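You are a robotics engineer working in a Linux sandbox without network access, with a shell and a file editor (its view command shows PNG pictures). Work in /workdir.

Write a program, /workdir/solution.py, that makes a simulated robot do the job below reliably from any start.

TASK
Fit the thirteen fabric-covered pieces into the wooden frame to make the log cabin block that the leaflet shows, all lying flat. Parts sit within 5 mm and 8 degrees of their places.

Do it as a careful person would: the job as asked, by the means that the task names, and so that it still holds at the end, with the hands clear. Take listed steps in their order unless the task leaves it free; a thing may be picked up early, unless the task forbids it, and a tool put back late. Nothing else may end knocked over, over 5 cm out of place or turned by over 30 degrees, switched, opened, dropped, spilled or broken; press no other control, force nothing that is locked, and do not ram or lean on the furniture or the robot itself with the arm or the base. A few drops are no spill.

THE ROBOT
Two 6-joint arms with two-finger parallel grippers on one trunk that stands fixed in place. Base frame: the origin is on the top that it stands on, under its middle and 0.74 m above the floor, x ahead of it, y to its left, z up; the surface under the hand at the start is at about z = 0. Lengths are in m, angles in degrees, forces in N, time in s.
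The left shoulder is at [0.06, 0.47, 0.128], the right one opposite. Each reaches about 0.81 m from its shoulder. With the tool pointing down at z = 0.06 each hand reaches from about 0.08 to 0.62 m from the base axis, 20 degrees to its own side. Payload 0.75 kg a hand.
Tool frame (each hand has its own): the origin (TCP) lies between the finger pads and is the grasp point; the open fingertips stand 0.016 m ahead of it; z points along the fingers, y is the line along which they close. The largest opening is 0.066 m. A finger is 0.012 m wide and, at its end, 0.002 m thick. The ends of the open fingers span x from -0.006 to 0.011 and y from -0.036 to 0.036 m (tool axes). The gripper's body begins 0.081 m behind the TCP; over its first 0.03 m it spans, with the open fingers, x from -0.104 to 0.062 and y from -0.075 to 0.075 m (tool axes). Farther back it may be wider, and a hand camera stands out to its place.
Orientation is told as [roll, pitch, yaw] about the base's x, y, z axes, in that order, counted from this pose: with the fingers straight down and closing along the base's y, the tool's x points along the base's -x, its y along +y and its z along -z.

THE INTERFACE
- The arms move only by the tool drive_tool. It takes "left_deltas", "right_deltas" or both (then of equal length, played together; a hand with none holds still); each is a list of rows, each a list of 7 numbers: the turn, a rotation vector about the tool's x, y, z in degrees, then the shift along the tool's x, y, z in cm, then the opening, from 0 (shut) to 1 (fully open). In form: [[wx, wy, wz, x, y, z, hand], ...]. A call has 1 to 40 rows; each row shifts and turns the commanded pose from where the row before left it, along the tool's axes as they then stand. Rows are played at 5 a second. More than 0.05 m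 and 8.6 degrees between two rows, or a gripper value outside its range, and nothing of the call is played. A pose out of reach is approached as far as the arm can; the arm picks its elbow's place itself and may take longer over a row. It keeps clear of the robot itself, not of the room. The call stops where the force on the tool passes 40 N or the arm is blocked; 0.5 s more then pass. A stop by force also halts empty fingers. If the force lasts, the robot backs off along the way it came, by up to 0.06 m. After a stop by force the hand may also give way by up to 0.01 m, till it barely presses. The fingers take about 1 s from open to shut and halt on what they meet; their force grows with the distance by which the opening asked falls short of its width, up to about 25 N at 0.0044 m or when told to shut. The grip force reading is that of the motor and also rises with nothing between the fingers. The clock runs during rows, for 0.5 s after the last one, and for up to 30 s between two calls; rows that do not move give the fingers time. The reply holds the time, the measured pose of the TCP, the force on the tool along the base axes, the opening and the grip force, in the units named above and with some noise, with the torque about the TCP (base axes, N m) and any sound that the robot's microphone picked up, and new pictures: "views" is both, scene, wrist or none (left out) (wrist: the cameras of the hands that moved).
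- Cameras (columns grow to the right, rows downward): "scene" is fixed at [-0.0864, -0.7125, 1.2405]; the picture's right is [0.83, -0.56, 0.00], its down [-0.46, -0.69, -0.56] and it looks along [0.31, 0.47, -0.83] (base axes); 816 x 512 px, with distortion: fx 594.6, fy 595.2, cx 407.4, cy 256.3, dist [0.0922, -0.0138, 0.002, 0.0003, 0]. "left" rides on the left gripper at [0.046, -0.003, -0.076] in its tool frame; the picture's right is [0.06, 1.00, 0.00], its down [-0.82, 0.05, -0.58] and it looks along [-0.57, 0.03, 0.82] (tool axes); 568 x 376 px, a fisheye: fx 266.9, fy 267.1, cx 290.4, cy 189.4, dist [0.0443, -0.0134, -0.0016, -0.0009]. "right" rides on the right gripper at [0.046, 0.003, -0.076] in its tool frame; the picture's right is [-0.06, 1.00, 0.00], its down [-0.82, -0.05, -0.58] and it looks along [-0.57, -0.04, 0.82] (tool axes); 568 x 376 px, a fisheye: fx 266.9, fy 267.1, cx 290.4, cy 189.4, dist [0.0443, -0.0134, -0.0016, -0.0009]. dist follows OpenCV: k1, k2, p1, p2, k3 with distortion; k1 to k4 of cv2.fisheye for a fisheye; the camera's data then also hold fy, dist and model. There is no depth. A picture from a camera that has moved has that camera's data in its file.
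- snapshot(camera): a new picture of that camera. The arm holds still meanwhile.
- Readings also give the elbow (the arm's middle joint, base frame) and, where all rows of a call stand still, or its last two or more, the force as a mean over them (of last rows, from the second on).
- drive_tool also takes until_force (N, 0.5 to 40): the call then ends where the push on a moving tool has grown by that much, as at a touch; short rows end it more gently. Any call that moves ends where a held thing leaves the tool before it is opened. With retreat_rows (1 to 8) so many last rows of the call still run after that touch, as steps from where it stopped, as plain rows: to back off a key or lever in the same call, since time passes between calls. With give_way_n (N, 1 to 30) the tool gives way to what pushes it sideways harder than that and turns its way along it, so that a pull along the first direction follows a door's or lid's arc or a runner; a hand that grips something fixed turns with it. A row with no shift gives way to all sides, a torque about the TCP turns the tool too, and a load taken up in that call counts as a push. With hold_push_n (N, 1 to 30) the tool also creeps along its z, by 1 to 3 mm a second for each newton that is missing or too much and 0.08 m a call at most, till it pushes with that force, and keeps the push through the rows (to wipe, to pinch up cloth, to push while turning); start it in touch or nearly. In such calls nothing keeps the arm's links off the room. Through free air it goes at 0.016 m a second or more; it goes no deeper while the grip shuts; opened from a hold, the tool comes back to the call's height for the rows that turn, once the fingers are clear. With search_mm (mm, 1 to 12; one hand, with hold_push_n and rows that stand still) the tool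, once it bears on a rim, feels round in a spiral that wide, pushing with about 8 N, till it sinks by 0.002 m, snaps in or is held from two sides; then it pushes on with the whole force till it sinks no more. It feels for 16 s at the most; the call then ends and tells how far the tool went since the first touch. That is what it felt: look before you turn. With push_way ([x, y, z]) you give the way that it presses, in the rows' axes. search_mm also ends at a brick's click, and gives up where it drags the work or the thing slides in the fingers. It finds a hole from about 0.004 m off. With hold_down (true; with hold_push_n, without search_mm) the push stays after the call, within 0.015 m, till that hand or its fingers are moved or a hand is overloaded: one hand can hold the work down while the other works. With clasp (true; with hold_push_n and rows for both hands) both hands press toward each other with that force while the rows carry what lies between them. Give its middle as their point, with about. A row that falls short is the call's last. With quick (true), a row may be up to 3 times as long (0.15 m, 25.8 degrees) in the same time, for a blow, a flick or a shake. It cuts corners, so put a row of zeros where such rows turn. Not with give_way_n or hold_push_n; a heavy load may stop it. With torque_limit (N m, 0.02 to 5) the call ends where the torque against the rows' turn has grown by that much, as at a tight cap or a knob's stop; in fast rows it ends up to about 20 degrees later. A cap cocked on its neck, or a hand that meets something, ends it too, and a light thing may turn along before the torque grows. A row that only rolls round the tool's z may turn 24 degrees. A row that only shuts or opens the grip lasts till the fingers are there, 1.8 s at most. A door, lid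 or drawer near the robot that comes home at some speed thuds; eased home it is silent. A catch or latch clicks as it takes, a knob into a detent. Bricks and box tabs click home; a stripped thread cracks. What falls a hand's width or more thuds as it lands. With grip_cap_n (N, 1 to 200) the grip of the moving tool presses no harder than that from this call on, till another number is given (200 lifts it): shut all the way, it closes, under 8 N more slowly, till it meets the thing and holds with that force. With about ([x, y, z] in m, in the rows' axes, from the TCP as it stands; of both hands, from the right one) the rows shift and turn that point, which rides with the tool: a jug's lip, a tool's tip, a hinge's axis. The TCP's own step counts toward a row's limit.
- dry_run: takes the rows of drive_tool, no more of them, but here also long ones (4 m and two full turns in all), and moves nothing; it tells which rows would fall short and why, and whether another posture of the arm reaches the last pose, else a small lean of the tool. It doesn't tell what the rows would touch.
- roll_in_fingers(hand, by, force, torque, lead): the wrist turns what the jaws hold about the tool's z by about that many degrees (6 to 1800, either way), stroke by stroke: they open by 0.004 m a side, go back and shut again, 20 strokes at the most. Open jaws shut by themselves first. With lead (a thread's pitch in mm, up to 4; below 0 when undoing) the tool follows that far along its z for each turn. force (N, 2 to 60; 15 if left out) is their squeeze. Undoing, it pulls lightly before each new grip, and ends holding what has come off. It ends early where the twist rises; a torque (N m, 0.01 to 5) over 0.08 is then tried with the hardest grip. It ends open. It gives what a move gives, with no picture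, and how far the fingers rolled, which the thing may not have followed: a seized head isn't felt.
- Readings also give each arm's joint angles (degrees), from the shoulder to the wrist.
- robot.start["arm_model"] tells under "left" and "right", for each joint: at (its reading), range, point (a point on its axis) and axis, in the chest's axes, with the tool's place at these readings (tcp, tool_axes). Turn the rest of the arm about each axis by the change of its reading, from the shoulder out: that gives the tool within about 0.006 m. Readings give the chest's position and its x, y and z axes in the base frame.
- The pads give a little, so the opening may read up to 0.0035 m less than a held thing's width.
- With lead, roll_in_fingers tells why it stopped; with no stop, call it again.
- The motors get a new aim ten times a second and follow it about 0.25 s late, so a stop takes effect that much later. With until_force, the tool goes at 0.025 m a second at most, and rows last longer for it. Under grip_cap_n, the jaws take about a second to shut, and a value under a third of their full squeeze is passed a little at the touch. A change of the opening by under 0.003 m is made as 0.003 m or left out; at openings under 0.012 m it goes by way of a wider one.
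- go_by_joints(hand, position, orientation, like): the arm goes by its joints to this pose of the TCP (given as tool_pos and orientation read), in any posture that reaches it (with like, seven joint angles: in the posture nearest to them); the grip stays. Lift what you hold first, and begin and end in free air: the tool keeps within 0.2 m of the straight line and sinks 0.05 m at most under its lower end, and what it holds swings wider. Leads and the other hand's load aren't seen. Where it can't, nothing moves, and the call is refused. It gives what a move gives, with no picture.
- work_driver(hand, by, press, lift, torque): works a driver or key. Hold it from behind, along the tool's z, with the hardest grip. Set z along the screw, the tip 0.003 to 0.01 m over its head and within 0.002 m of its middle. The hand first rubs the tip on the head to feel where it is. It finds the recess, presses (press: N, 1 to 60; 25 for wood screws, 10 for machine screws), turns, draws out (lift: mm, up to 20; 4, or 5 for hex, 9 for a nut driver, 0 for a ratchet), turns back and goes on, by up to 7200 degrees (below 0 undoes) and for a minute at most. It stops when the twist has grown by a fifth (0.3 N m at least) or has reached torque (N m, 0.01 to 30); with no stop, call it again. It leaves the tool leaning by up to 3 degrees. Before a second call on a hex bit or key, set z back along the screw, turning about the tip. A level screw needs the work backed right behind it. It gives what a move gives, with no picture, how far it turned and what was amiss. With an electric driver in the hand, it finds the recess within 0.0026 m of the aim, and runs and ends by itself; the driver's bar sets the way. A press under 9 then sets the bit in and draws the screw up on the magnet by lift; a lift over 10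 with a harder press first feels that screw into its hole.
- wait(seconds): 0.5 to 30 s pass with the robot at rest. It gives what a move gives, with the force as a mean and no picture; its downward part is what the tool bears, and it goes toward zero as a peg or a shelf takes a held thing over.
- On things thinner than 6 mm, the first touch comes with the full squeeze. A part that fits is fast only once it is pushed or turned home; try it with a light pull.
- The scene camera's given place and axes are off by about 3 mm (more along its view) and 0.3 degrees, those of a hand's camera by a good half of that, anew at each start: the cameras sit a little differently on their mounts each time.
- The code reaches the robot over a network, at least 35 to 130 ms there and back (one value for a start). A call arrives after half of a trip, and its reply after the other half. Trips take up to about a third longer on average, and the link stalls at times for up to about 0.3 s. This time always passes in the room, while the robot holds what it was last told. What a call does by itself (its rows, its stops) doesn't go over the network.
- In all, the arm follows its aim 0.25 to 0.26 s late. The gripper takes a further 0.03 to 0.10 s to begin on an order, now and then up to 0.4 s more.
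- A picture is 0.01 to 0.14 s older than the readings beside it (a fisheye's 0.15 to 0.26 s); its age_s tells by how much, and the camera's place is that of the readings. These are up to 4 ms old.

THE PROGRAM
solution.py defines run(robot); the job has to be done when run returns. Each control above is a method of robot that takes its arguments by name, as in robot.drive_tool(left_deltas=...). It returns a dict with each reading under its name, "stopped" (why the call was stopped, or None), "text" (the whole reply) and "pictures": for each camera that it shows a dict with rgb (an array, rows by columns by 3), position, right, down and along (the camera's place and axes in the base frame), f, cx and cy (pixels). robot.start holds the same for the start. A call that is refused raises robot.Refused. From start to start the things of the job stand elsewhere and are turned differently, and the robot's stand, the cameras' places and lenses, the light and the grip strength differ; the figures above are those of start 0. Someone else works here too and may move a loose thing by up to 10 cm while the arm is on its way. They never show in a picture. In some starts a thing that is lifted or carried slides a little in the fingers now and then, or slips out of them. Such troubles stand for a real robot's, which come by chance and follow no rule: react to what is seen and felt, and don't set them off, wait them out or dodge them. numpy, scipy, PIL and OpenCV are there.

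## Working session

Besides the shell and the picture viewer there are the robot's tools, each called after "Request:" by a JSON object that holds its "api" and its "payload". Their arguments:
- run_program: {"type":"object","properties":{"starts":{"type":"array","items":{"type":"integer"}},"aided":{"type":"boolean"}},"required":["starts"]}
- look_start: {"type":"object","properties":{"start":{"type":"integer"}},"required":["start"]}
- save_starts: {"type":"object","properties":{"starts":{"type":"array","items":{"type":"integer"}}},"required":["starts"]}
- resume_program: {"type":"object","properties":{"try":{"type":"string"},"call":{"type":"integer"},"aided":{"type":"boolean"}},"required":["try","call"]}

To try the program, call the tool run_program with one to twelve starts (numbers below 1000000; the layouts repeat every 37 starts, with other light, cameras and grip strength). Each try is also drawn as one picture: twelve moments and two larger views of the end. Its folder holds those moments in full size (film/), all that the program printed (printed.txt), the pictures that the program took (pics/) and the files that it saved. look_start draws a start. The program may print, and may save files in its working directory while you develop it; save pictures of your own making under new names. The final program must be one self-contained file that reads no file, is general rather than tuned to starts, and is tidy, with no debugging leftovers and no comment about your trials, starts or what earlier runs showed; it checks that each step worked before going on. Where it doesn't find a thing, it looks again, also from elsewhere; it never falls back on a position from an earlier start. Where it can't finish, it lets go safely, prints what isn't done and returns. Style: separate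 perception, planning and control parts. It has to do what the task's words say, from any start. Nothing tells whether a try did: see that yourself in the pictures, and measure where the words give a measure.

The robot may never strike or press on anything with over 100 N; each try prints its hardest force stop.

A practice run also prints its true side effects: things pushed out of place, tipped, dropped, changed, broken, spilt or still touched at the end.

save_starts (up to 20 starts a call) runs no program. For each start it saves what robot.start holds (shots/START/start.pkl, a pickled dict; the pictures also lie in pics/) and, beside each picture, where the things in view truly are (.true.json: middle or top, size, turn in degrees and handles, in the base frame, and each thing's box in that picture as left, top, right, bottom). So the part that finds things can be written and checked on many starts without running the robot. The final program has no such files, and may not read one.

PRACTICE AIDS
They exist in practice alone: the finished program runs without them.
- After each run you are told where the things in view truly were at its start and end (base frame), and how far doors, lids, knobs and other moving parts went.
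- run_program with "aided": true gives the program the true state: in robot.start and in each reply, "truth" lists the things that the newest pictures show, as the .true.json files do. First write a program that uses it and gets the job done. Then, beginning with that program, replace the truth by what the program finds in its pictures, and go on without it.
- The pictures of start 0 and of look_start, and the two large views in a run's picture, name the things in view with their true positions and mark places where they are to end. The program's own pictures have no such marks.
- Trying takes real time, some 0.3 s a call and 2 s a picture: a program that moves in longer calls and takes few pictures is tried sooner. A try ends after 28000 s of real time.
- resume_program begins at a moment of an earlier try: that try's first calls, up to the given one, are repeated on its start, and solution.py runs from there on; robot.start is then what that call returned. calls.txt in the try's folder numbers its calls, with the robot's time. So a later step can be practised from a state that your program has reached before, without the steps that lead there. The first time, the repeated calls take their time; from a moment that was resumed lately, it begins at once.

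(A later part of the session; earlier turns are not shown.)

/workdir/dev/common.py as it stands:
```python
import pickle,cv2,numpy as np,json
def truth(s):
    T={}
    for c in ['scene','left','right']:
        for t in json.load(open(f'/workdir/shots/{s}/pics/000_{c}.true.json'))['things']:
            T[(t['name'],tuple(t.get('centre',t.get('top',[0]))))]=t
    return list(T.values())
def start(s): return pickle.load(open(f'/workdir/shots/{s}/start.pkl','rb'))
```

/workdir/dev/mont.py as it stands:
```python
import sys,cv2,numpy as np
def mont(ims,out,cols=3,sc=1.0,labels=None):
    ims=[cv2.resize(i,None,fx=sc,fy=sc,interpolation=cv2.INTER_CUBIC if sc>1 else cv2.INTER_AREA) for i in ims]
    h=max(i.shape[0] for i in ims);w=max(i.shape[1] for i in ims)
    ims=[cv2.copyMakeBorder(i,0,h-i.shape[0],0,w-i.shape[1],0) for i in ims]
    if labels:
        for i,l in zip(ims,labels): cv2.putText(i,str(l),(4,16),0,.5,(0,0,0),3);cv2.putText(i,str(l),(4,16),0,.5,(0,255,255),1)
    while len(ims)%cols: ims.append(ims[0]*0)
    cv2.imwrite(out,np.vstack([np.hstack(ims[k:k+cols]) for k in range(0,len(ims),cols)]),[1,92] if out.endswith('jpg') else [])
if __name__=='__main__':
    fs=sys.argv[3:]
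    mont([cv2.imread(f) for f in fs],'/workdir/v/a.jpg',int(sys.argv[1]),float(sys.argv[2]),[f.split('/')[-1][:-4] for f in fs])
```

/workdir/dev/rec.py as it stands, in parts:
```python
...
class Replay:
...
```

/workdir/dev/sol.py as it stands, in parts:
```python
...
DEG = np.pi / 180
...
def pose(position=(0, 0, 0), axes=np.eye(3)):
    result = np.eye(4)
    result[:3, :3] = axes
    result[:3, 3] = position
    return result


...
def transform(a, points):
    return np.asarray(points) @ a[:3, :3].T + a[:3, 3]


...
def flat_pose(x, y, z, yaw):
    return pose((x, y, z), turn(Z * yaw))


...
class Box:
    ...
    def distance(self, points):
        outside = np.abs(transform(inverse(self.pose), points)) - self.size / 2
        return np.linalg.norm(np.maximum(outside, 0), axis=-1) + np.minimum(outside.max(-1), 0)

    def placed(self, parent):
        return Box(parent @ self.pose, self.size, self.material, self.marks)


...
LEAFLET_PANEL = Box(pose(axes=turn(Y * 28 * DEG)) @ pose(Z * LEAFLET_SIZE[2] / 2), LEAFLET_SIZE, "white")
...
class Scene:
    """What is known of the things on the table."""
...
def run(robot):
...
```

View /workdir/start0/pics/000_scene.png

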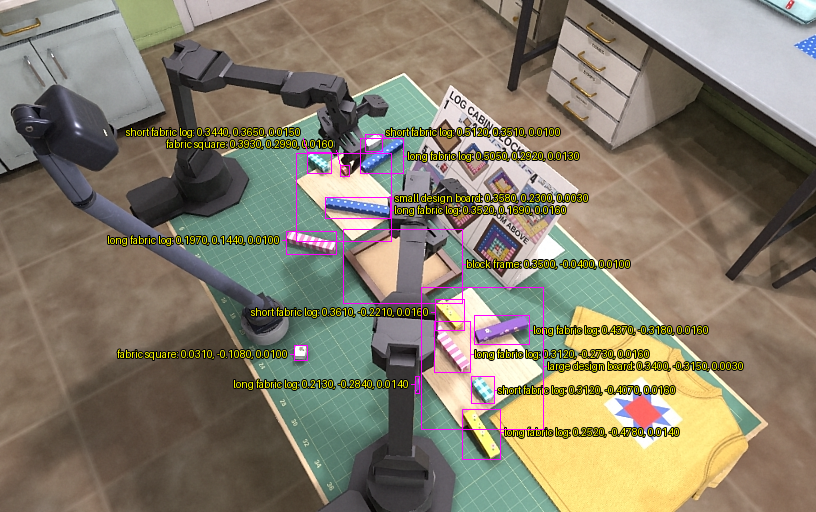

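```bash
cd /workdir && grep -n -E "candidate white" runs/011_start0/notes.txt | cut -c1-150 | head -40; sed -n 292,302p runs/011_start0/notes.txt; tail -5 runs/011_start0/calls.txt | cut -c1-200; sed -n 497,505p runs/011_start0/calls.txt | cut -c1-200
```

```text
37:38 t44 candidate white 2-cell piece [527. 359.  11.] h0.78 q0.87 c0.88
38:38 t44 candidate white 2-cell piece [126. 684.  14.] h0.68 q0.46 c0.92
39:38 t44 candidate white 2-cell piece [529.  49.  18.] h0.44 q0.45 c0.98
40:38 t44 candidate white 2-cell piece [ 527. -186.    9.] h0.44 q0.36 c0.91
41:38 t44 candidate white 1-cell piece [514. 359.  11.] h0.61 q0.64 c0.24
42:38 t44 candidate white 1-cell piece [526.  60.  20.] h0.53 q0.51 c1.00
43:38 t44 candidate white 1-cell piece [533. -54.  19.] h0.51 q0.41 c1.00
44:38 t44 candidate white 1-cell piece [ 544. -208.   18.] h0.50 q0.23 c0.17
297:533 t745 candidate white 1-cell piece [142. 691.  14.] h0.64 q0.21 c0.12
298:533 t745 candidate white 1-cell piece [519.  -0.  15.] h0.56 q0.29 c1.00
299:533 t745 candidate white 1-cell piece [536. -85.  18.] h0.56 q0.38 c1.00
300:533 t745 candidate white 1-cell piece [533. -40.  19.] h0.55 q0.24 c1.00
306:569 t793 candidate white 1-cell piece [141. 692.  13.] h0.63 q0.23 c-0.14
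307:569 t793 candidate white 1-cell piece [535. -55.  18.] h0.54 q0.33 c0.97
308:569 t793 candidate white 1-cell piece [529.  29.  16.] h0.54 q0.40 c0.99
309:569 t793 candidate white 1-cell piece [525.  61.  21.] h0.53 q0.45 c0.99
315:605 t841 candidate white 1-cell piece [141. 693.  12.] h0.57 q0.38 c-0.14
316:605 t841 candidate white 1-cell piece [528. -50.  15.] h0.55 q0.21 c0.95
317:605 t841 candidate white 1-cell piece [536. -85.  19.] h0.55 q0.34 c1.00
318:605 t841 candidate white 1-cell piece [526.  60.  20.] h0.54 q0.55 c1.00
324:641 t888 candidate white 1-cell piece [142. 692.  13.] h0.62 q0.41 c0.14
325:641 t888 candidate white 1-cell piece [536. -85.  19.] h0.57 q0.33 c1.00
326:641 t888 candidate white 1-cell piece [533. -41.  19.] h0.55 q0.27 c1.00
327:641 t888 candidate white 1-cell piece [525.  61.  21.] h0.55 q0.51 c1.00
333:677 t935 candidate white 1-cell piece [141. 693.  11.] h0.62 q0.26 c-0.29
334:677 t935 candidate white 1-cell piece [536. -85.  19.] h0.56 q0.32 c1.00
335:677 t935 candidate white 1-cell piece [532. -39.  19.] h0.55 q0.25 c0.99
336:677 t935 candidate white 1-cell piece [525.  60.  20.] h0.55 q0.50 c1.00
342:713 t983 candidate white 1-cell piece [142. 692.  13.] h0.56 q0.32 c0.01
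343:713 t983 candidate white 1-cell piece [534. -55.  19.] h0.56 q0.33 c0.86
344:713 t983 candidate white 1-cell piece [529. -51.  15.] h0.55 q0.23 c0.91
345:713 t983 candidate white 1-cell piece [528.  25.  14.] h0.55 q0.39 c0.99
352:749 t1032 candidate white 1-cell piece [536. -85.  19.] h0.56 q0.36 c0.99
353:749 t1032 candidate white 1-cell piece [532. -54.  12.] h0.56 q0.33 c0.95
354:749 t1032 candidate white 1-cell piece [529.  18.  12.] h0.55 q0.41 c1.00
355:749 t1032 candidate white 1-cell piece [526.  59.  20.] h0.55 q0.49 c0.99
497 t702 result piece=white 2-cell piece misfit=[ 0.6 -0.3  0.7]
497 t702 trouble piece=white 1-cell piece why=no arm reaches it
533 t745 find frame q0.91 [367. -34.] -1.4
533 t745 find leaflet q0.86 [529. -25.] 3.5
533 t745 candidate red 1-cell piece [409. 308.  16.] h0.39 q0.99 c0.78
533 t745 candidate white 1-cell piece [142. 691.  14.] h0.64 q0.21 c0.12
533 t745 candidate white 1-cell piece [519.  -0.  15.] h0.56 q0.29 c1.00
533 t745 candidate white 1-cell piece [536. -85.  18.] h0.56 q0.38 c1.00
533 t745 candidate white 1-cell piece [533. -40.  19.] h0.55 q0.24 c1.00
533 t745 survey missing []
533 t745 trouble piece=white 1-cell piece why=no arm reaches it
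745 1028.2 s drive_tool
746 1028.2 s snapshot
747 1028.4 s dry_run
748 1031.8 s drive_tool
749 1031.8 s snapshot
497 702.5 s snapshot
498 703.2 s dry_run
499 709.4 s drive_tool
500 709.4 s snapshot
501 709.6 s dry_run
502 711.9 s drive_tool
503 712.0 s snapshot
504 712.1 s dry_run
505 714.5 s drive_tool
```

```bash
cd /workdir/dev && cat viz.py sets.py t13.py; cat > t21.py <<'E'
import sys,rec,wrap,sol,os,pickle
from viz import *
r=rec.Replay(sys.argv[1])
keep={}
orig=sol.Scene.take_stock
def ts(self,views):
    pickle.dump([(v.rgb,v.pose,v.focal,v.centre,v.lens,v.open,) for v in views],open('/workdir/v/sv.pkl','wb'))
    ok=orig(self,views)
    top=self.top
    im=np.dstack([top.materials['white'],top.materials['mat']*.4+top.materials['white'],top.materials['white']+.5*top.materials['rail']])
    cv2.imwrite('/workdir/v/a.jpg',cv2.resize(np.clip(im*255,0,255).astype(np.uint8).transpose(1,0,2)[::-1,::-1],None,fx=2,fy=2))
    raise rec.End()
sol.Scene.take_stock=ts
try: sol.run(r)
except rec.End as e: print(e)
E
rm -f ../v/a.jpg; time python3 t21.py 011_start0
```

```text
from sol import *
from mont import mont
import pickle
np.set_printoptions(suppress=True,linewidth=200,precision=2)
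PAL=dict(blue=(255,80,0),purple=(200,0,140),pink=(200,120,255),red=(0,0,255),teal=(220,220,0),yellow=(0,230,255),wood=(110,150,180),mat=(40,90,40),white=(255,255,255),rail=(20,50,130))
def classes(m): return np.clip(sum(m[k][...,None]*np.array(c) for k,c in PAL.items()),0,255).astype(np.uint8)
def dots(im,uv,col,sc=1,r=1):
    for p in uv: cv2.circle(im,tuple(np.round(((p+.5)*sc-.5)*8).astype(int).tolist()),int(r*8),col,-1,cv2.LINE_AA,3)
def draw(view,boxes,where,others=(),sc=2,im=None,col=(0,255,0)):
    if im is None: im=cv2.resize(view.rgb[...,::-1],None,fx=sc,fy=sc,interpolation=cv2.INTER_CUBIC)
    o=Outline(view,boxes,where,others,3*MM);dots(im,o.pixels,col,sc,1);return im
def crop(im,uv,r):
    im=cv2.copyMakeBorder(im,r,r,r,r,0);u,v=np.clip(np.round(uv).astype(int),0,[im.shape[1]-2*r,im.shape[0]-2*r]);return im[v:v+2*r,u:u+2*r].copy()
from viz import *
D=pickle.load(open('/workdir/v/sets.pkl','rb'))
def load(run,hover=False):
    T,E=D[run];out=[];mat={}
    off={s:np.mean([(e['tool']-e['read'])[:3,3] for e in E if e['side']==s],0)*[1,1,0] for s in('left','right')}
    k=np.round((off['left']-off['right'])/GRID_PITCH)*GRID_PITCH
    for e in E:
        tag=e['tag'] if e['tag']=='start' else e['tag'][0]
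        if tag=='hover' and not hover: continue
        v=View({**e['pic'],'rgb':cv2.imdecode(e['pic']['rgb'],1)});v.mask_fingers(inverse(e['tool'])@v.pose,.066)
        m=mat_colour(v.rgb);mat[e['side']]=m if m is not None else mat[e['side']];v.materials=material_maps(v.rgb,mat[e['side']])
        if e['side']=='right': v.pose=shifted(v.pose,k)
        v.side=e['side'];v.tag=e['tag'];out.append(v)
    return T,out,(off['left']+off['right']+k)/2
from sets import *
import sol,time,sys
C=[]
sol.note=lambda tag,**k:C.append((tag,k))
for run in list(D)[int(sys.argv[1])::2]:
    T,V,off=load(run);t0=time.time();C.clear()
    F=find_frame(V);t=[t for t in T if 'frame' in t['name']][0];off=(F[:3,3]-t['centre'])*[1,1,0]
    L=find_leaflet(V,F)
    s='%s frame q%.2f yaw %.1f'%(run,C[0][1]['fit'].quality,yaw_of(F)/DEG-t['yaw']-90)+' leaflet q%.2f'%C[1][1]['fit'].quality
    if L is None: L=C[1][1]['fit'].pose
    C.clear();P=log_cabin();found=find_pieces(V,P,[LEAFLET_PANEL.placed(L),MAST]);print(s,'%.1fs'%(time.time()-t0))
    for p in P:
        out=[];bad=p not in found
        for _,k in C:
            if k['piece'] is not p: continue
            e=min(np.linalg.norm(k['fit'].pose[:3,3]-off-t['centre']) for t in T if 'fabric' in t['name'] and round(t['size'][0]/CELL)==p.cells)
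            w=min(1,2*k['height'])+k['cover']+k['fit'].quality;ch=k['fit'].pose is found.get(p)
            out.append('%s%.2f(%.1f %.1f %.1f e%.0f)'%('*' if ch else '',w,k['height'],k['fit'].quality,k['cover'],e*1000))
            bad|=(e>.006 or w<2.2) if ch else (w>2.2 and e>.006)
        if bad: print('  ',p,*out)

real	0m28.189s
user	0m33.287s
sys	0m0.384s
```

View /workdir/v/a.jpg

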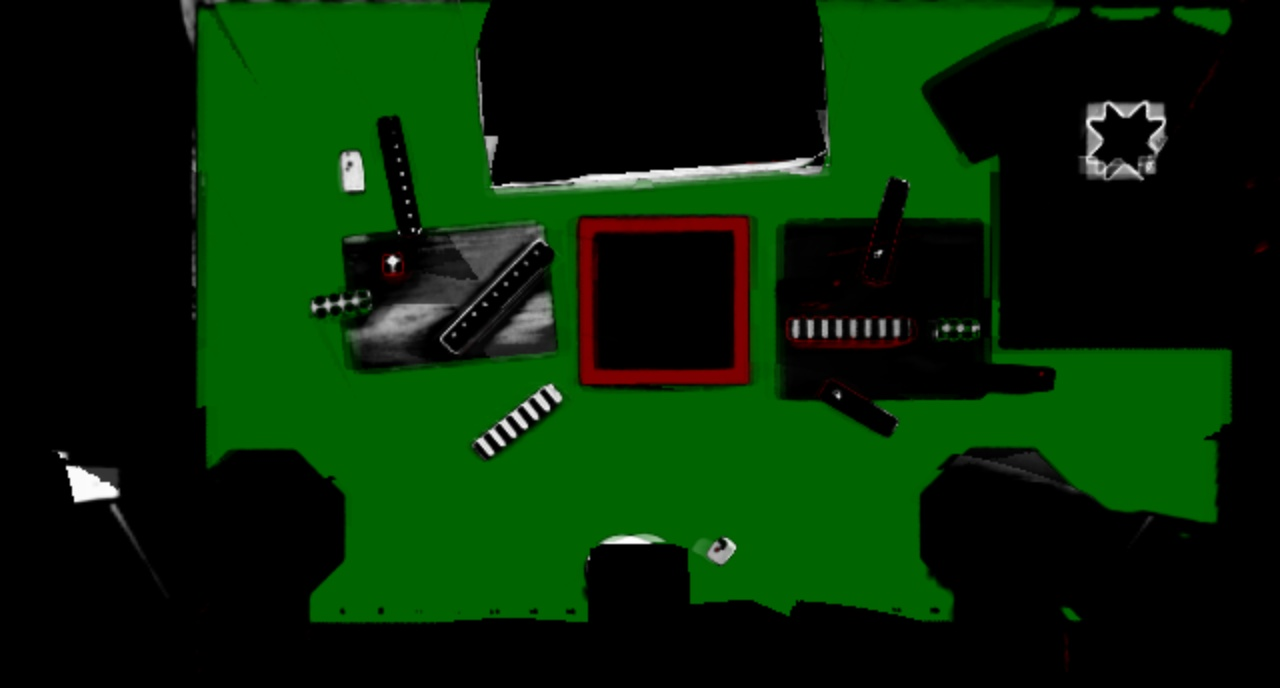

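```bash
cd /workdir && sed -n 46,67p runs/011_start0/notes.txt | cut -c1-170; echo; sed -n 87,128p runs/011_start0/notes.txt | cut -c1-170; echo; sed -n 262,292p runs/011_start0/notes.txt | cut -c1-170
```

```text
40 t74 plan blue 7-cell piece left cost 2.3 lean -16 along -35 roll 0
43 t76 piece q0.94 n240 g11 [-0.1 -0.6  1.2|-3.33 -0.20  0.01] c0.96
47 t81 shut gap=0.0234 [ 0.5 -0.1 -0.3|-0.18  0.28 -0.01]
49 t83 held q0.97 n268 g1 [ 0.3  0.2 -0.1| 0.00 -0.19 -0.02] hand [-32.9  0.2 27.8| 0.00 15.74  0.02]
52 t87 frame q0.75 n88 g1 [-1.0 -1.5 -0.2| 0.06  0.02 -0.11]
52 t87 held q0.98 n282 g1 [-0.3 -0.8 -0.6| 0.08  0.31  0.02] hand [-32.5 -0.6 28.4|-0.08 16.06  0.01]
54 t89 frame q0.79 n79 g1 [-0.2 -0.3  0.0| 0.02  0.03 -0.05]
54 t89 held q0.97 n273 g1 [-0.1 -0.4 -0.3| 0.21  0.06  0.01] hand [-32.3 -1.0 28.6|-0.29 16.12  0.03]
54 t89 step above [-0.4 -0.7 -0.6| 0.03  0.27  0.10] F[0. 1. 3.]
57 t95 step dipped [-0.2  0.9  0.9| 0.04  0.18 -0.03] F[-5. -4. -5.]
58 t97 step pushed [-2.4  1.7 -0.6|-0.16  0.27  0.05] F[-18. -14.  -1.]
61 t100 step level [-1.8  1.1 -2.7|-0.14  0.46  0.25] F[ 2.  2. -5.]
62 t102 step home [ 0.1 -2.7  0.4|-0.14  0.07  0.05] F[-12. -11.  -0.]
64 t103 frame q0.54 n35 g1 [ 0.8 -1.1 -0.1| 0.11  0.07 -0.67]
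64 t103 held q0.94 n246 g1 [-0.6 -0.1  0.5| 0.05 -0.18  0.04] hand [-31.9 -1.1 27.9|-0.35 15.94 -0.01]
64 t103 inside misfit=[1.7 0.2 0.4] rims=[np.float64(0.02), np.float64(0.02), np.float64(0.02), np.float64(0.01)]
71 t110 frame q0.90 n300 g11 [ 1.2  0.4 -0.3|-0.03 -0.09 -0.03]
71 t110 piece q0.97 n614 g11 [-0.9 -1.4  1.0|-3.87  0.18  0.89] c0.92
82 t138 pressed [ 0.5  0.0  7.3| 0.44 -0.32 -0.10]
88 t144 frame q0.87 n438 g11 [ 0.2 -0.1 -0.1| 0.03 -0.06  0.11]
88 t144 piece q0.92 n387 g11 [-0.6 -0.9 -0.1| 2.43 -0.48  0.98] c0.96
88 t144 result piece=blue 7-cell piece misfit=[ 2.9  1.2 -0.3]

129 t211 plan pink 6-cell piece right cost 0.0 lean 0 along 0 roll 0
132 t214 piece q0.91 n216 g11 [ 0.0 -1.1 -1.4|-5.81  1.34 -0.39] c0.74
138 t222 shut gap=0.0234 [ 0.3  0.3 -0.7|-0.03  0.10  0.10]
140 t224 held q0.92 n204 g1 [-0.0  0.4  0.2|-1.13 -0.15  0.27] hand [ 0.3  0.4 17.6| 1.13 -0.19 -0.27]
143 t227 frame q0.85 n91 g1 [-0.5  0.3 -0.2| 0.04 -0.00  0.12]
143 t227 held q0.96 n199 g1 [ 0.1 -0.2  0.2|-0.93  0.13  0.01] hand [ 0.3  0.2 17.4| 2.06 -0.06 -0.28]
145 t229 frame q0.73 n37 g1 [ 0.3  0.3 -0.6| 0.03  0.04 -0.72]
145 t229 held q0.99 n196 g1 [ 0.1 -0.2 -0.1|-0.71 -0.02 -0.01] hand [ 0.2  0.0 17.5| 2.77 -0.08 -0.27]
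147 t232 step above [ 0.2 -0.0  0.3| 0.22  0.25 -0.21] F[-9.  6. -1.]
149 t236 step dipped [ 0.2 -1.3 -0.3|-0.00  0.07  0.07] F[10. -6. -0.]
150 t237 step pushed [-2.4 -1.2  0.0| 0.21  0.06 -0.33] F[-14.   5.   0.]
153 t241 step level [-3.5 -1.8  2.8|-0.18  0.29 -0.34] F[-13.   5.  10.]
156 t244 step home [-1.8 -8.2  3.3|-0.64 -0.58 -0.36] F[ 1. -3.  7.]
158 t245 frame q0.64 n24 g1 [ 0.3 -2.7  0.1|-0.05 -0.00  0.13]
158 t245 held q0.82 n142 g1 [-0.1 -0.1  0.2|-0.54  0.28  0.39] hand [ 0.2 -0.1 17.3| 3.31  0.21 -0.65]
158 t245 inside misfit=[ 3.1 -1.3 -1.5] rims=[np.float64(0.03), np.float64(0.02), np.float64(0.02), np.float64(0.01)]
165 t252 frame q0.76 n271 g11 [-0.2  2.6 -0.4| 0.05  0.16  0.41]
165 t252 piece q0.93 n418 g11 [ 2.7 -4.2 -0.1|-4.02  0.28 -0.05] c0.82
170 t261 pressed [-0.3  1.0  7.1| 0.22 -0.53  0.39]
176 t267 frame q0.79 n298 g11 [ 0.1  0.3 -0.2| 0.02  0.04 -0.14]
176 t267 piece q0.96 n414 g11 [ 0.9 -4.4 -0.1|-3.31  0.07 -0.34] c0.80
176 t267 result piece=pink 6-cell piece misfit=[4.  0.5 0.7]
178 t269 plan pink 6-cell piece right cost 2.8 lean 0 along 0 roll 0
181 t272 frame q0.78 n306 g11 [-0.1 -0.2 -0.2| 0.02  0.12  0.16]
181 t272 piece q0.83 n76 g11 [-0.6 -0.5 -0.3|-3.77 -0.33 -0.01] c0.81
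184 t276 shut gap=0.0234 [ 1.1 -0.3 -0.6| 0.22  0.06  0.31]
186 t277 held q0.96 n205 g1 [-0.1  0.3  0.6|-1.11  0.21  0.21] hand [-0.1  0.3 17.3| 1.11  0.43 -0.21]
189 t279 frame q0.80 n79 g1 [-0.2  0.3 -0.2| 0.04 -0.00 -0.01]
189 t279 held q0.97 n217 g1 [ 0.0 -0.1 -0.0|-0.86 -0.02  0.01] hand [-0.2  0.2 17.4| 1.97  0.40 -0.22]
191 t281 frame q0.73 n38 g1 [ 0.3  0.4 -0.6| 0.04  0.05 -0.58]
191 t281 held q0.98 n190 g1 [ 0.0 -0.2 -0.1|-0.56 -0.05  0.03] hand [-0.2  0.0 17.5| 2.53  0.35 -0.26]
192 t282 step above [ 0.7 -0.4  0.5| 0.03 -0.19 -0.33] F[-11.   6.  -1.]
193 t285 step dipped [ 0.6  0.4  0.5| 0.13 -0.09  0.15] F[ 2. -1.  4.]
194 t286 step pushed [-3.3 -0.7 -0.7| 0.06  0.31  0.06] F[-15.   5.   0.]
195 t288 step level [-2.3 -1.2  0.8| 0.14  0.11 -0.16] F[-1. -1.  5.]
196 t290 step home [-1.2 -2.2  0.5|-0.16  0.14  0.03] F[13. -8. -1.]
198 t291 frame q0.52 n16 g1 [-0.3 -2.6 -0.1|-0.00  0.01 -0.40]
198 t291 held q0.89 n181 g1 [-0.1  0.1  0.2|-0.42  0.15 -0.00] hand [-0.1  0.1 17.2| 2.94  0.49 -0.25]
198 t291 inside misfit=[ 2.3 -0.4  0.4] rims=[np.float64(0.03), np.float64(0.02), np.float64(0.02), np.float64(0.01)]
205 t297 frame q0.69 n262 g11 [-0.4  3.2 -0.5| 0.04  0.01  0.34]
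205 t297 piece q0.93 n441 g11 [ 1.7 -0.2 -0.1|-4.09 -0.01  0.41] c0.79
205 t297 result piece=pink 6-cell piece misfit=[1.  0.8 0.8]

451 t648 plan white 2-cell piece left cost 0.3 lean -8 along 0 roll 0
454 t650 piece q0.93 n79 g11 [ 0.4 -0.1 -0.4|-1.27 -0.82  0.51] c0.93
460 t658 shut gap=0.0234 [ 0.3 -0.7  0.3|-0.26  0.11 -0.04]
462 t660 held q0.64 n54 g1 [-0.3  0.3 -0.2|-0.03  2.95  0.26] hand [ 0.9  0.3 18.9| 0.01 10.82 -0.26]
465 t666 frame q0.80 n208 g1 [ 0.2  1.1 -0.2| 0.02  0.15 -0.12]
465 t666 held q0.84 n76 g1 [ 0.3  0.4 -0.5| 0.09  0.99  0.10] hand [ 0.8  0.6 19.4|-0.09 11.80 -0.35]
467 t668 frame q0.85 n205 g1 [ 0.2  0.1 -0.2|-0.02  0.17  0.11]
467 t668 held q0.85 n72 g1 [-0.2 -0.1  0.4| 0.07 -3.02 -0.02] hand [ 0.9  0.6 19.0|-0.17  8.79 -0.32]
468 t670 step above [ 0.1 -0.3  0.7|-0.21  0.16  0.09] F[15.  8. -2.]
469 t672 step dipped [-0.2  0.9 -0.1|-0.02  0.06 -0.08] F[-1. -1.  3.]
470 t674 step pushed [-1.8  0.7  0.6|-0.02  0.35 -0.09] F[-12.  -6.  -2.]
473 t677 step level [-4.4 -0.2  4.0|-0.52  0.93 -0.48] F[-6. -1.  9.]
475 t679 step home [-3.6 -4.7  8.7|-0.91  1.54  0.17] F[-0. -2. 11.]
477 t680 frame q0.83 n184 g1 [-0.0 -0.8 -0.1|-0.11  0.22  0.02]
477 t680 held q0.80 n63 g1 [-0.5 -0.0  0.3|-0.12  5.52 -0.44] hand [ 1.4  0.5 18.6| 0.00 14.31  0.10]
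477 t680 inside misfit=[ 2.1 18.9 15.5] rims=[np.float64(0.03), np.float64(0.03), np.float64(0.03), np.float64(0.01)]
479 t682 frame q0.87 n212 g1 [-0.1  0.2  0.1|-0.17  0.16 -0.18]
479 t682 held q0.84 n80 g1 [ 0.4  0.1 -0.4|-0.02  1.91  0.16] hand [ 1.1  0.6 19.1| 0.01 16.22 -0.06]
481 t685 frame q0.81 n189 g1 [ 0.1  0.0 -0.1| 0.04  0.11 -0.02]
481 t685 held q0.77 n66 g1 [-0.2 -0.0  0.2|-0.04  0.84 -0.01] hand [ 1.3  0.6 18.9| 0.05 17.06 -0.05]
482 t686 step above [ 0.2  0.5  0.1|-0.06  0.04 -0.13] F[-13.  -9.  -2.]
483 t688 step dipped [ 0.1 -0.6  0.5|-0.06  0.24 -0.05] F[-3. -1.  4.]
485 t691 step pushed [-1.5  0.3  0.7|-0.15  0.53 -0.02] F[-3. -1.  6.]
486 t692 step level [-2.2  0.4  1.1|-0.20  0.23  0.03] F[12.  7. -1.]
488 t695 step home [-1.3 -1.5  0.8|-0.39  0.44  0.07] F[-2. -1.  4.]
490 t696 frame q0.88 n168 g1 [ 0.3  0.9  0.2|-0.22 -0.02  0.39]
490 t696 held q0.87 n69 g1 [ 0.1  0.1 -0.2| 0.01 -0.48  0.22] hand [ 1.2  0.7 19.1| 0.00 16.58 -0.27]
490 t696 inside misfit=[ 1.3  9.6 10.4] rims=[np.float64(0.03), np.float64(0.03), np.float64(0.03), np.float64(0.01)]
497 t702 frame q0.83 n546 g11 [-0.4 -1.1  0.1|-0.09  0.12 -0.34]
497 t702 piece q0.88 n133 g11 [ 1.1 -0.2 -0.3|-2.18 -1.04 -0.42] c0.91
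497 t702 result piece=white 2-cell piece misfit=[ 0.6 -0.3  0.7]
```

```bash
cd /workdir/dev && rm -f ../v/a.jpg; python3 mont.py 2 0.7 ../runs/011_start0/n191_frame.jpg ../runs/011_start0/n198_frame.jpg ../runs/011_start0/n191_held.jpg ../runs/011_start0/n198_held.jpg
```

```text
(no output)
```

View /workdir/v/a.jpg

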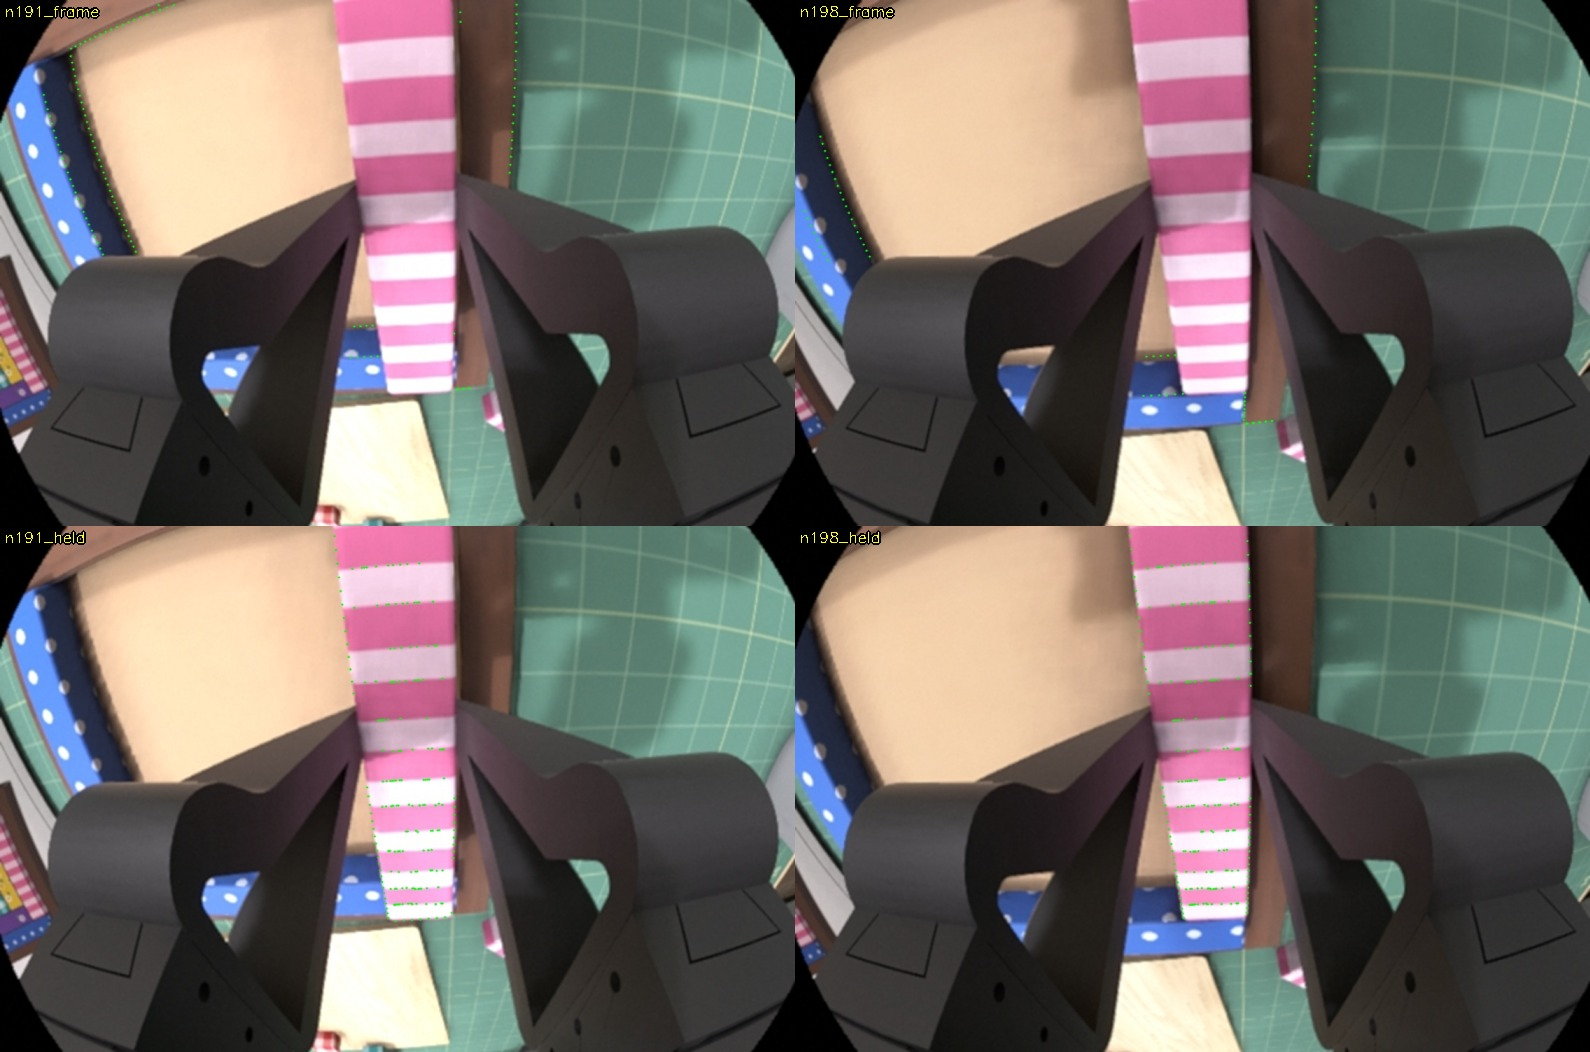

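```bash
cd /workdir/dev && python3 - <<'E'
from common import *
from viz import *
import numpy as np
rows=[]
for s in range(37):
    T=[t for t in truth(s) if 'yaw' in t]
    l=[t for t in T if 'leaflet' in t['name']]
    P=[t for t in T if 'fabric' in t['name']]
    f=[t for t in T if 'frame' in t['name']][0]
    C=np.array([t['centre'] for t in P])
    pts=np.vstack([transform(flat_pose(*t['centre'],t['yaw']*DEG),[(a*t['size'][0]/2,b*.0125,0) for a in(-1,0,1) for b in (-1,1)]) for t in P])
    d=np.nan
    if l:
        L=flat_pose(*l[0]['centre'][:2],0,(l[0]['yaw']+90)*DEG)@pose((-.0915,0,0))
        d=LEAFLET_PANEL.placed(L).distance(pts*(1,1,0)+(0,0,.023)).min()
    dm=np.hypot(*pts[:,:2].T).min()
    db=min(np.hypot(*(C[:,:2]-(.06,sg*.47)).T).min() for sg in(1,-1))
    print(s,len(P),'x %.2f..%.2f y %.2f..%.2f'%(C[:,0].min(),C[:,0].max(),C[:,1].min(),C[:,1].max()),'leaf %.0f mast %.0f base %.0f'%(d*1000,dm*1000,db*1000),'frame',f['centre'][:2],f['yaw'],'maxtilt',max(t['tilt'] for t in P))
E
```

```text
0 13 x 0.03..0.51 y -0.48..0.36 leaf nan mast 95 base 192 frame [0.35, -0.04] -90.0 maxtilt 8
1 13 x 0.11..0.54 y -0.35..0.44 leaf nan mast 213 base 223 frame [0.314, 0.017] -95.0 maxtilt 10
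2 13 x 0.01..0.47 y -0.36..0.43 leaf nan mast 182 base 172 frame [0.298, -0.002] -92.0 maxtilt 18
3 13 x 0.14..0.51 y -0.39..0.45 leaf nan mast 117 base 167 frame [0.319, 0.045] -91.0 maxtilt 11
4 13 x 0.13..0.48 y -0.41..0.35 leaf nan mast 172 base 200 frame [0.322, -0.032] -93.0 maxtilt 5
5 13 x 0.10..0.47 y -0.31..0.54 leaf nan mast 78 base 191 frame [0.33, 0.06] -90.0 maxtilt 7
6 13 x 0.09..0.43 y -0.31..0.45 leaf 29 mast 86 base 170 frame [0.28, 0.06] -90.0 maxtilt 6
7 13 x 0.14..0.48 y -0.32..0.45 leaf nan mast 169 base 174 frame [0.33, 0.06] -90.0 maxtilt 18
8 13 x 0.11..0.47 y -0.43..0.43 leaf nan mast 160 base 201 frame [0.35, -0.05] -88.0 maxtilt 7
9 13 x 0.11..0.48 y -0.41..0.42 leaf nan mast 173 base 209 frame [0.33, -0.04] -90.0 maxtilt 0
10 13 x 0.08..0.51 y -0.41..0.37 leaf nan mast 181 base 187 frame [0.33, -0.04] -90.0 maxtilt 0
11 13 x 0.15..0.48 y -0.38..0.48 leaf nan mast 130 base 164 frame [0.347, 0.017] -87.0 maxtilt 17
12 13 x 0.06..0.54 y -0.37..0.48 leaf nan mast 186 base 193 frame [0.353, 0.02] -89.0 maxtilt 9
13 13 x 0.09..0.52 y -0.30..0.51 leaf nan mast 132 base 254 frame [0.348, 0.069] -84.0 maxtilt 24
14 13 x 0.17..0.47 y -0.29..0.51 leaf nan mast 190 base 229 frame [0.312, 0.069] -89.0 maxtilt 15
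15 13 x 0.08..0.51 y -0.36..0.35 leaf nan mast 109 base 211 frame [0.33, -0.04] -90.0 maxtilt 6
16 13 x 0.08..0.46 y -0.38..0.46 leaf nan mast 250 base 161 frame [0.313, 0.026] -87.0 maxtilt 5
17 13 x 0.10..0.52 y -0.37..0.40 leaf nan mast 234 base 220 frame [0.33, -0.04] -90.0 maxtilt 6
18 13 x 0.10..0.48 y -0.38..0.45 leaf nan mast 156 base 201 frame [0.356, -0.041] -85.0 maxtilt 6
19 13 x 0.22..0.55 y -0.37..0.35 leaf nan mast 276 base 212 frame [0.311, -0.035] -85.0 maxtilt 8
20 13 x 0.07..0.48 y -0.38..0.32 leaf nan mast 208 base 193 frame [0.335, -0.061] -91.0 maxtilt 4
21 13 x 0.14..0.50 y -0.35..0.54 leaf nan mast 209 base 181 frame [0.335, 0.065] -92.0 maxtilt 17
22 13 x 0.12..0.53 y -0.36..0.38 leaf nan mast 191 base 149 frame [0.338, 0.013] -91.0 maxtilt 8
23 13 x 0.11..0.52 y -0.44..0.46 leaf nan mast 132 base 176 frame [0.33, -0.04] -90.0 maxtilt 7
24 13 x 0.09..0.47 y -0.36..0.39 leaf 51 mast 147 base 167 frame [0.28, 0.01] -90.0 maxtilt 0
25 13 x 0.07..0.46 y -0.26..0.65 leaf nan mast 94 base 147 frame [0.298, 0.116] -90.0 maxtilt 21
26 13 x 0.10..0.49 y -0.37..0.47 leaf 32 mast 199 base 178 frame [0.322, -0.033] -90.0 maxtilt 7
27 13 x 0.09..0.48 y -0.34..0.58 leaf nan mast 190 base 188 frame [0.314, 0.043] -87.0 maxtilt 9
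28 13 x 0.17..0.47 y -0.35..0.46 leaf nan mast 154 base 221 frame [0.353, -0.039] -86.0 maxtilt 5
29 13 x 0.04..0.48 y -0.30..0.45 leaf nan mast 219 base 173 frame [0.276, 0.003] -90.0 maxtilt 6
30 13 x 0.12..0.48 y -0.41..0.50 leaf 18 mast 190 base 188 frame [0.348, -0.036] -91.0 maxtilt 18
31 13 x 0.23..0.54 y -0.39..0.47 leaf nan mast 274 base 231 frame [0.33, -0.04] -90.0 maxtilt 15
32 13 x 0.09..0.50 y -0.47..0.41 leaf nan mast 156 base 191 frame [0.328, -0.053] -89.0 maxtilt 5
33 13 x 0.10..0.53 y -0.40..0.37 leaf nan mast 190 base 218 frame [0.315, -0.025] -92.0 maxtilt 0
34 13 x 0.11..0.53 y -0.32..0.43 leaf nan mast 121 base 186 frame [0.33, -0.04] -90.0 maxtilt 0
35 13 x 0.08..0.55 y -0.37..0.43 leaf 53 mast 100 base 190 frame [0.33, 0.06] -90.0 maxtilt 19
36 13 x 0.10..0.47 y -0.43..0.40 leaf nan mast 174 base 188 frame [0.339, -0.034] -95.0 maxtilt 11
```

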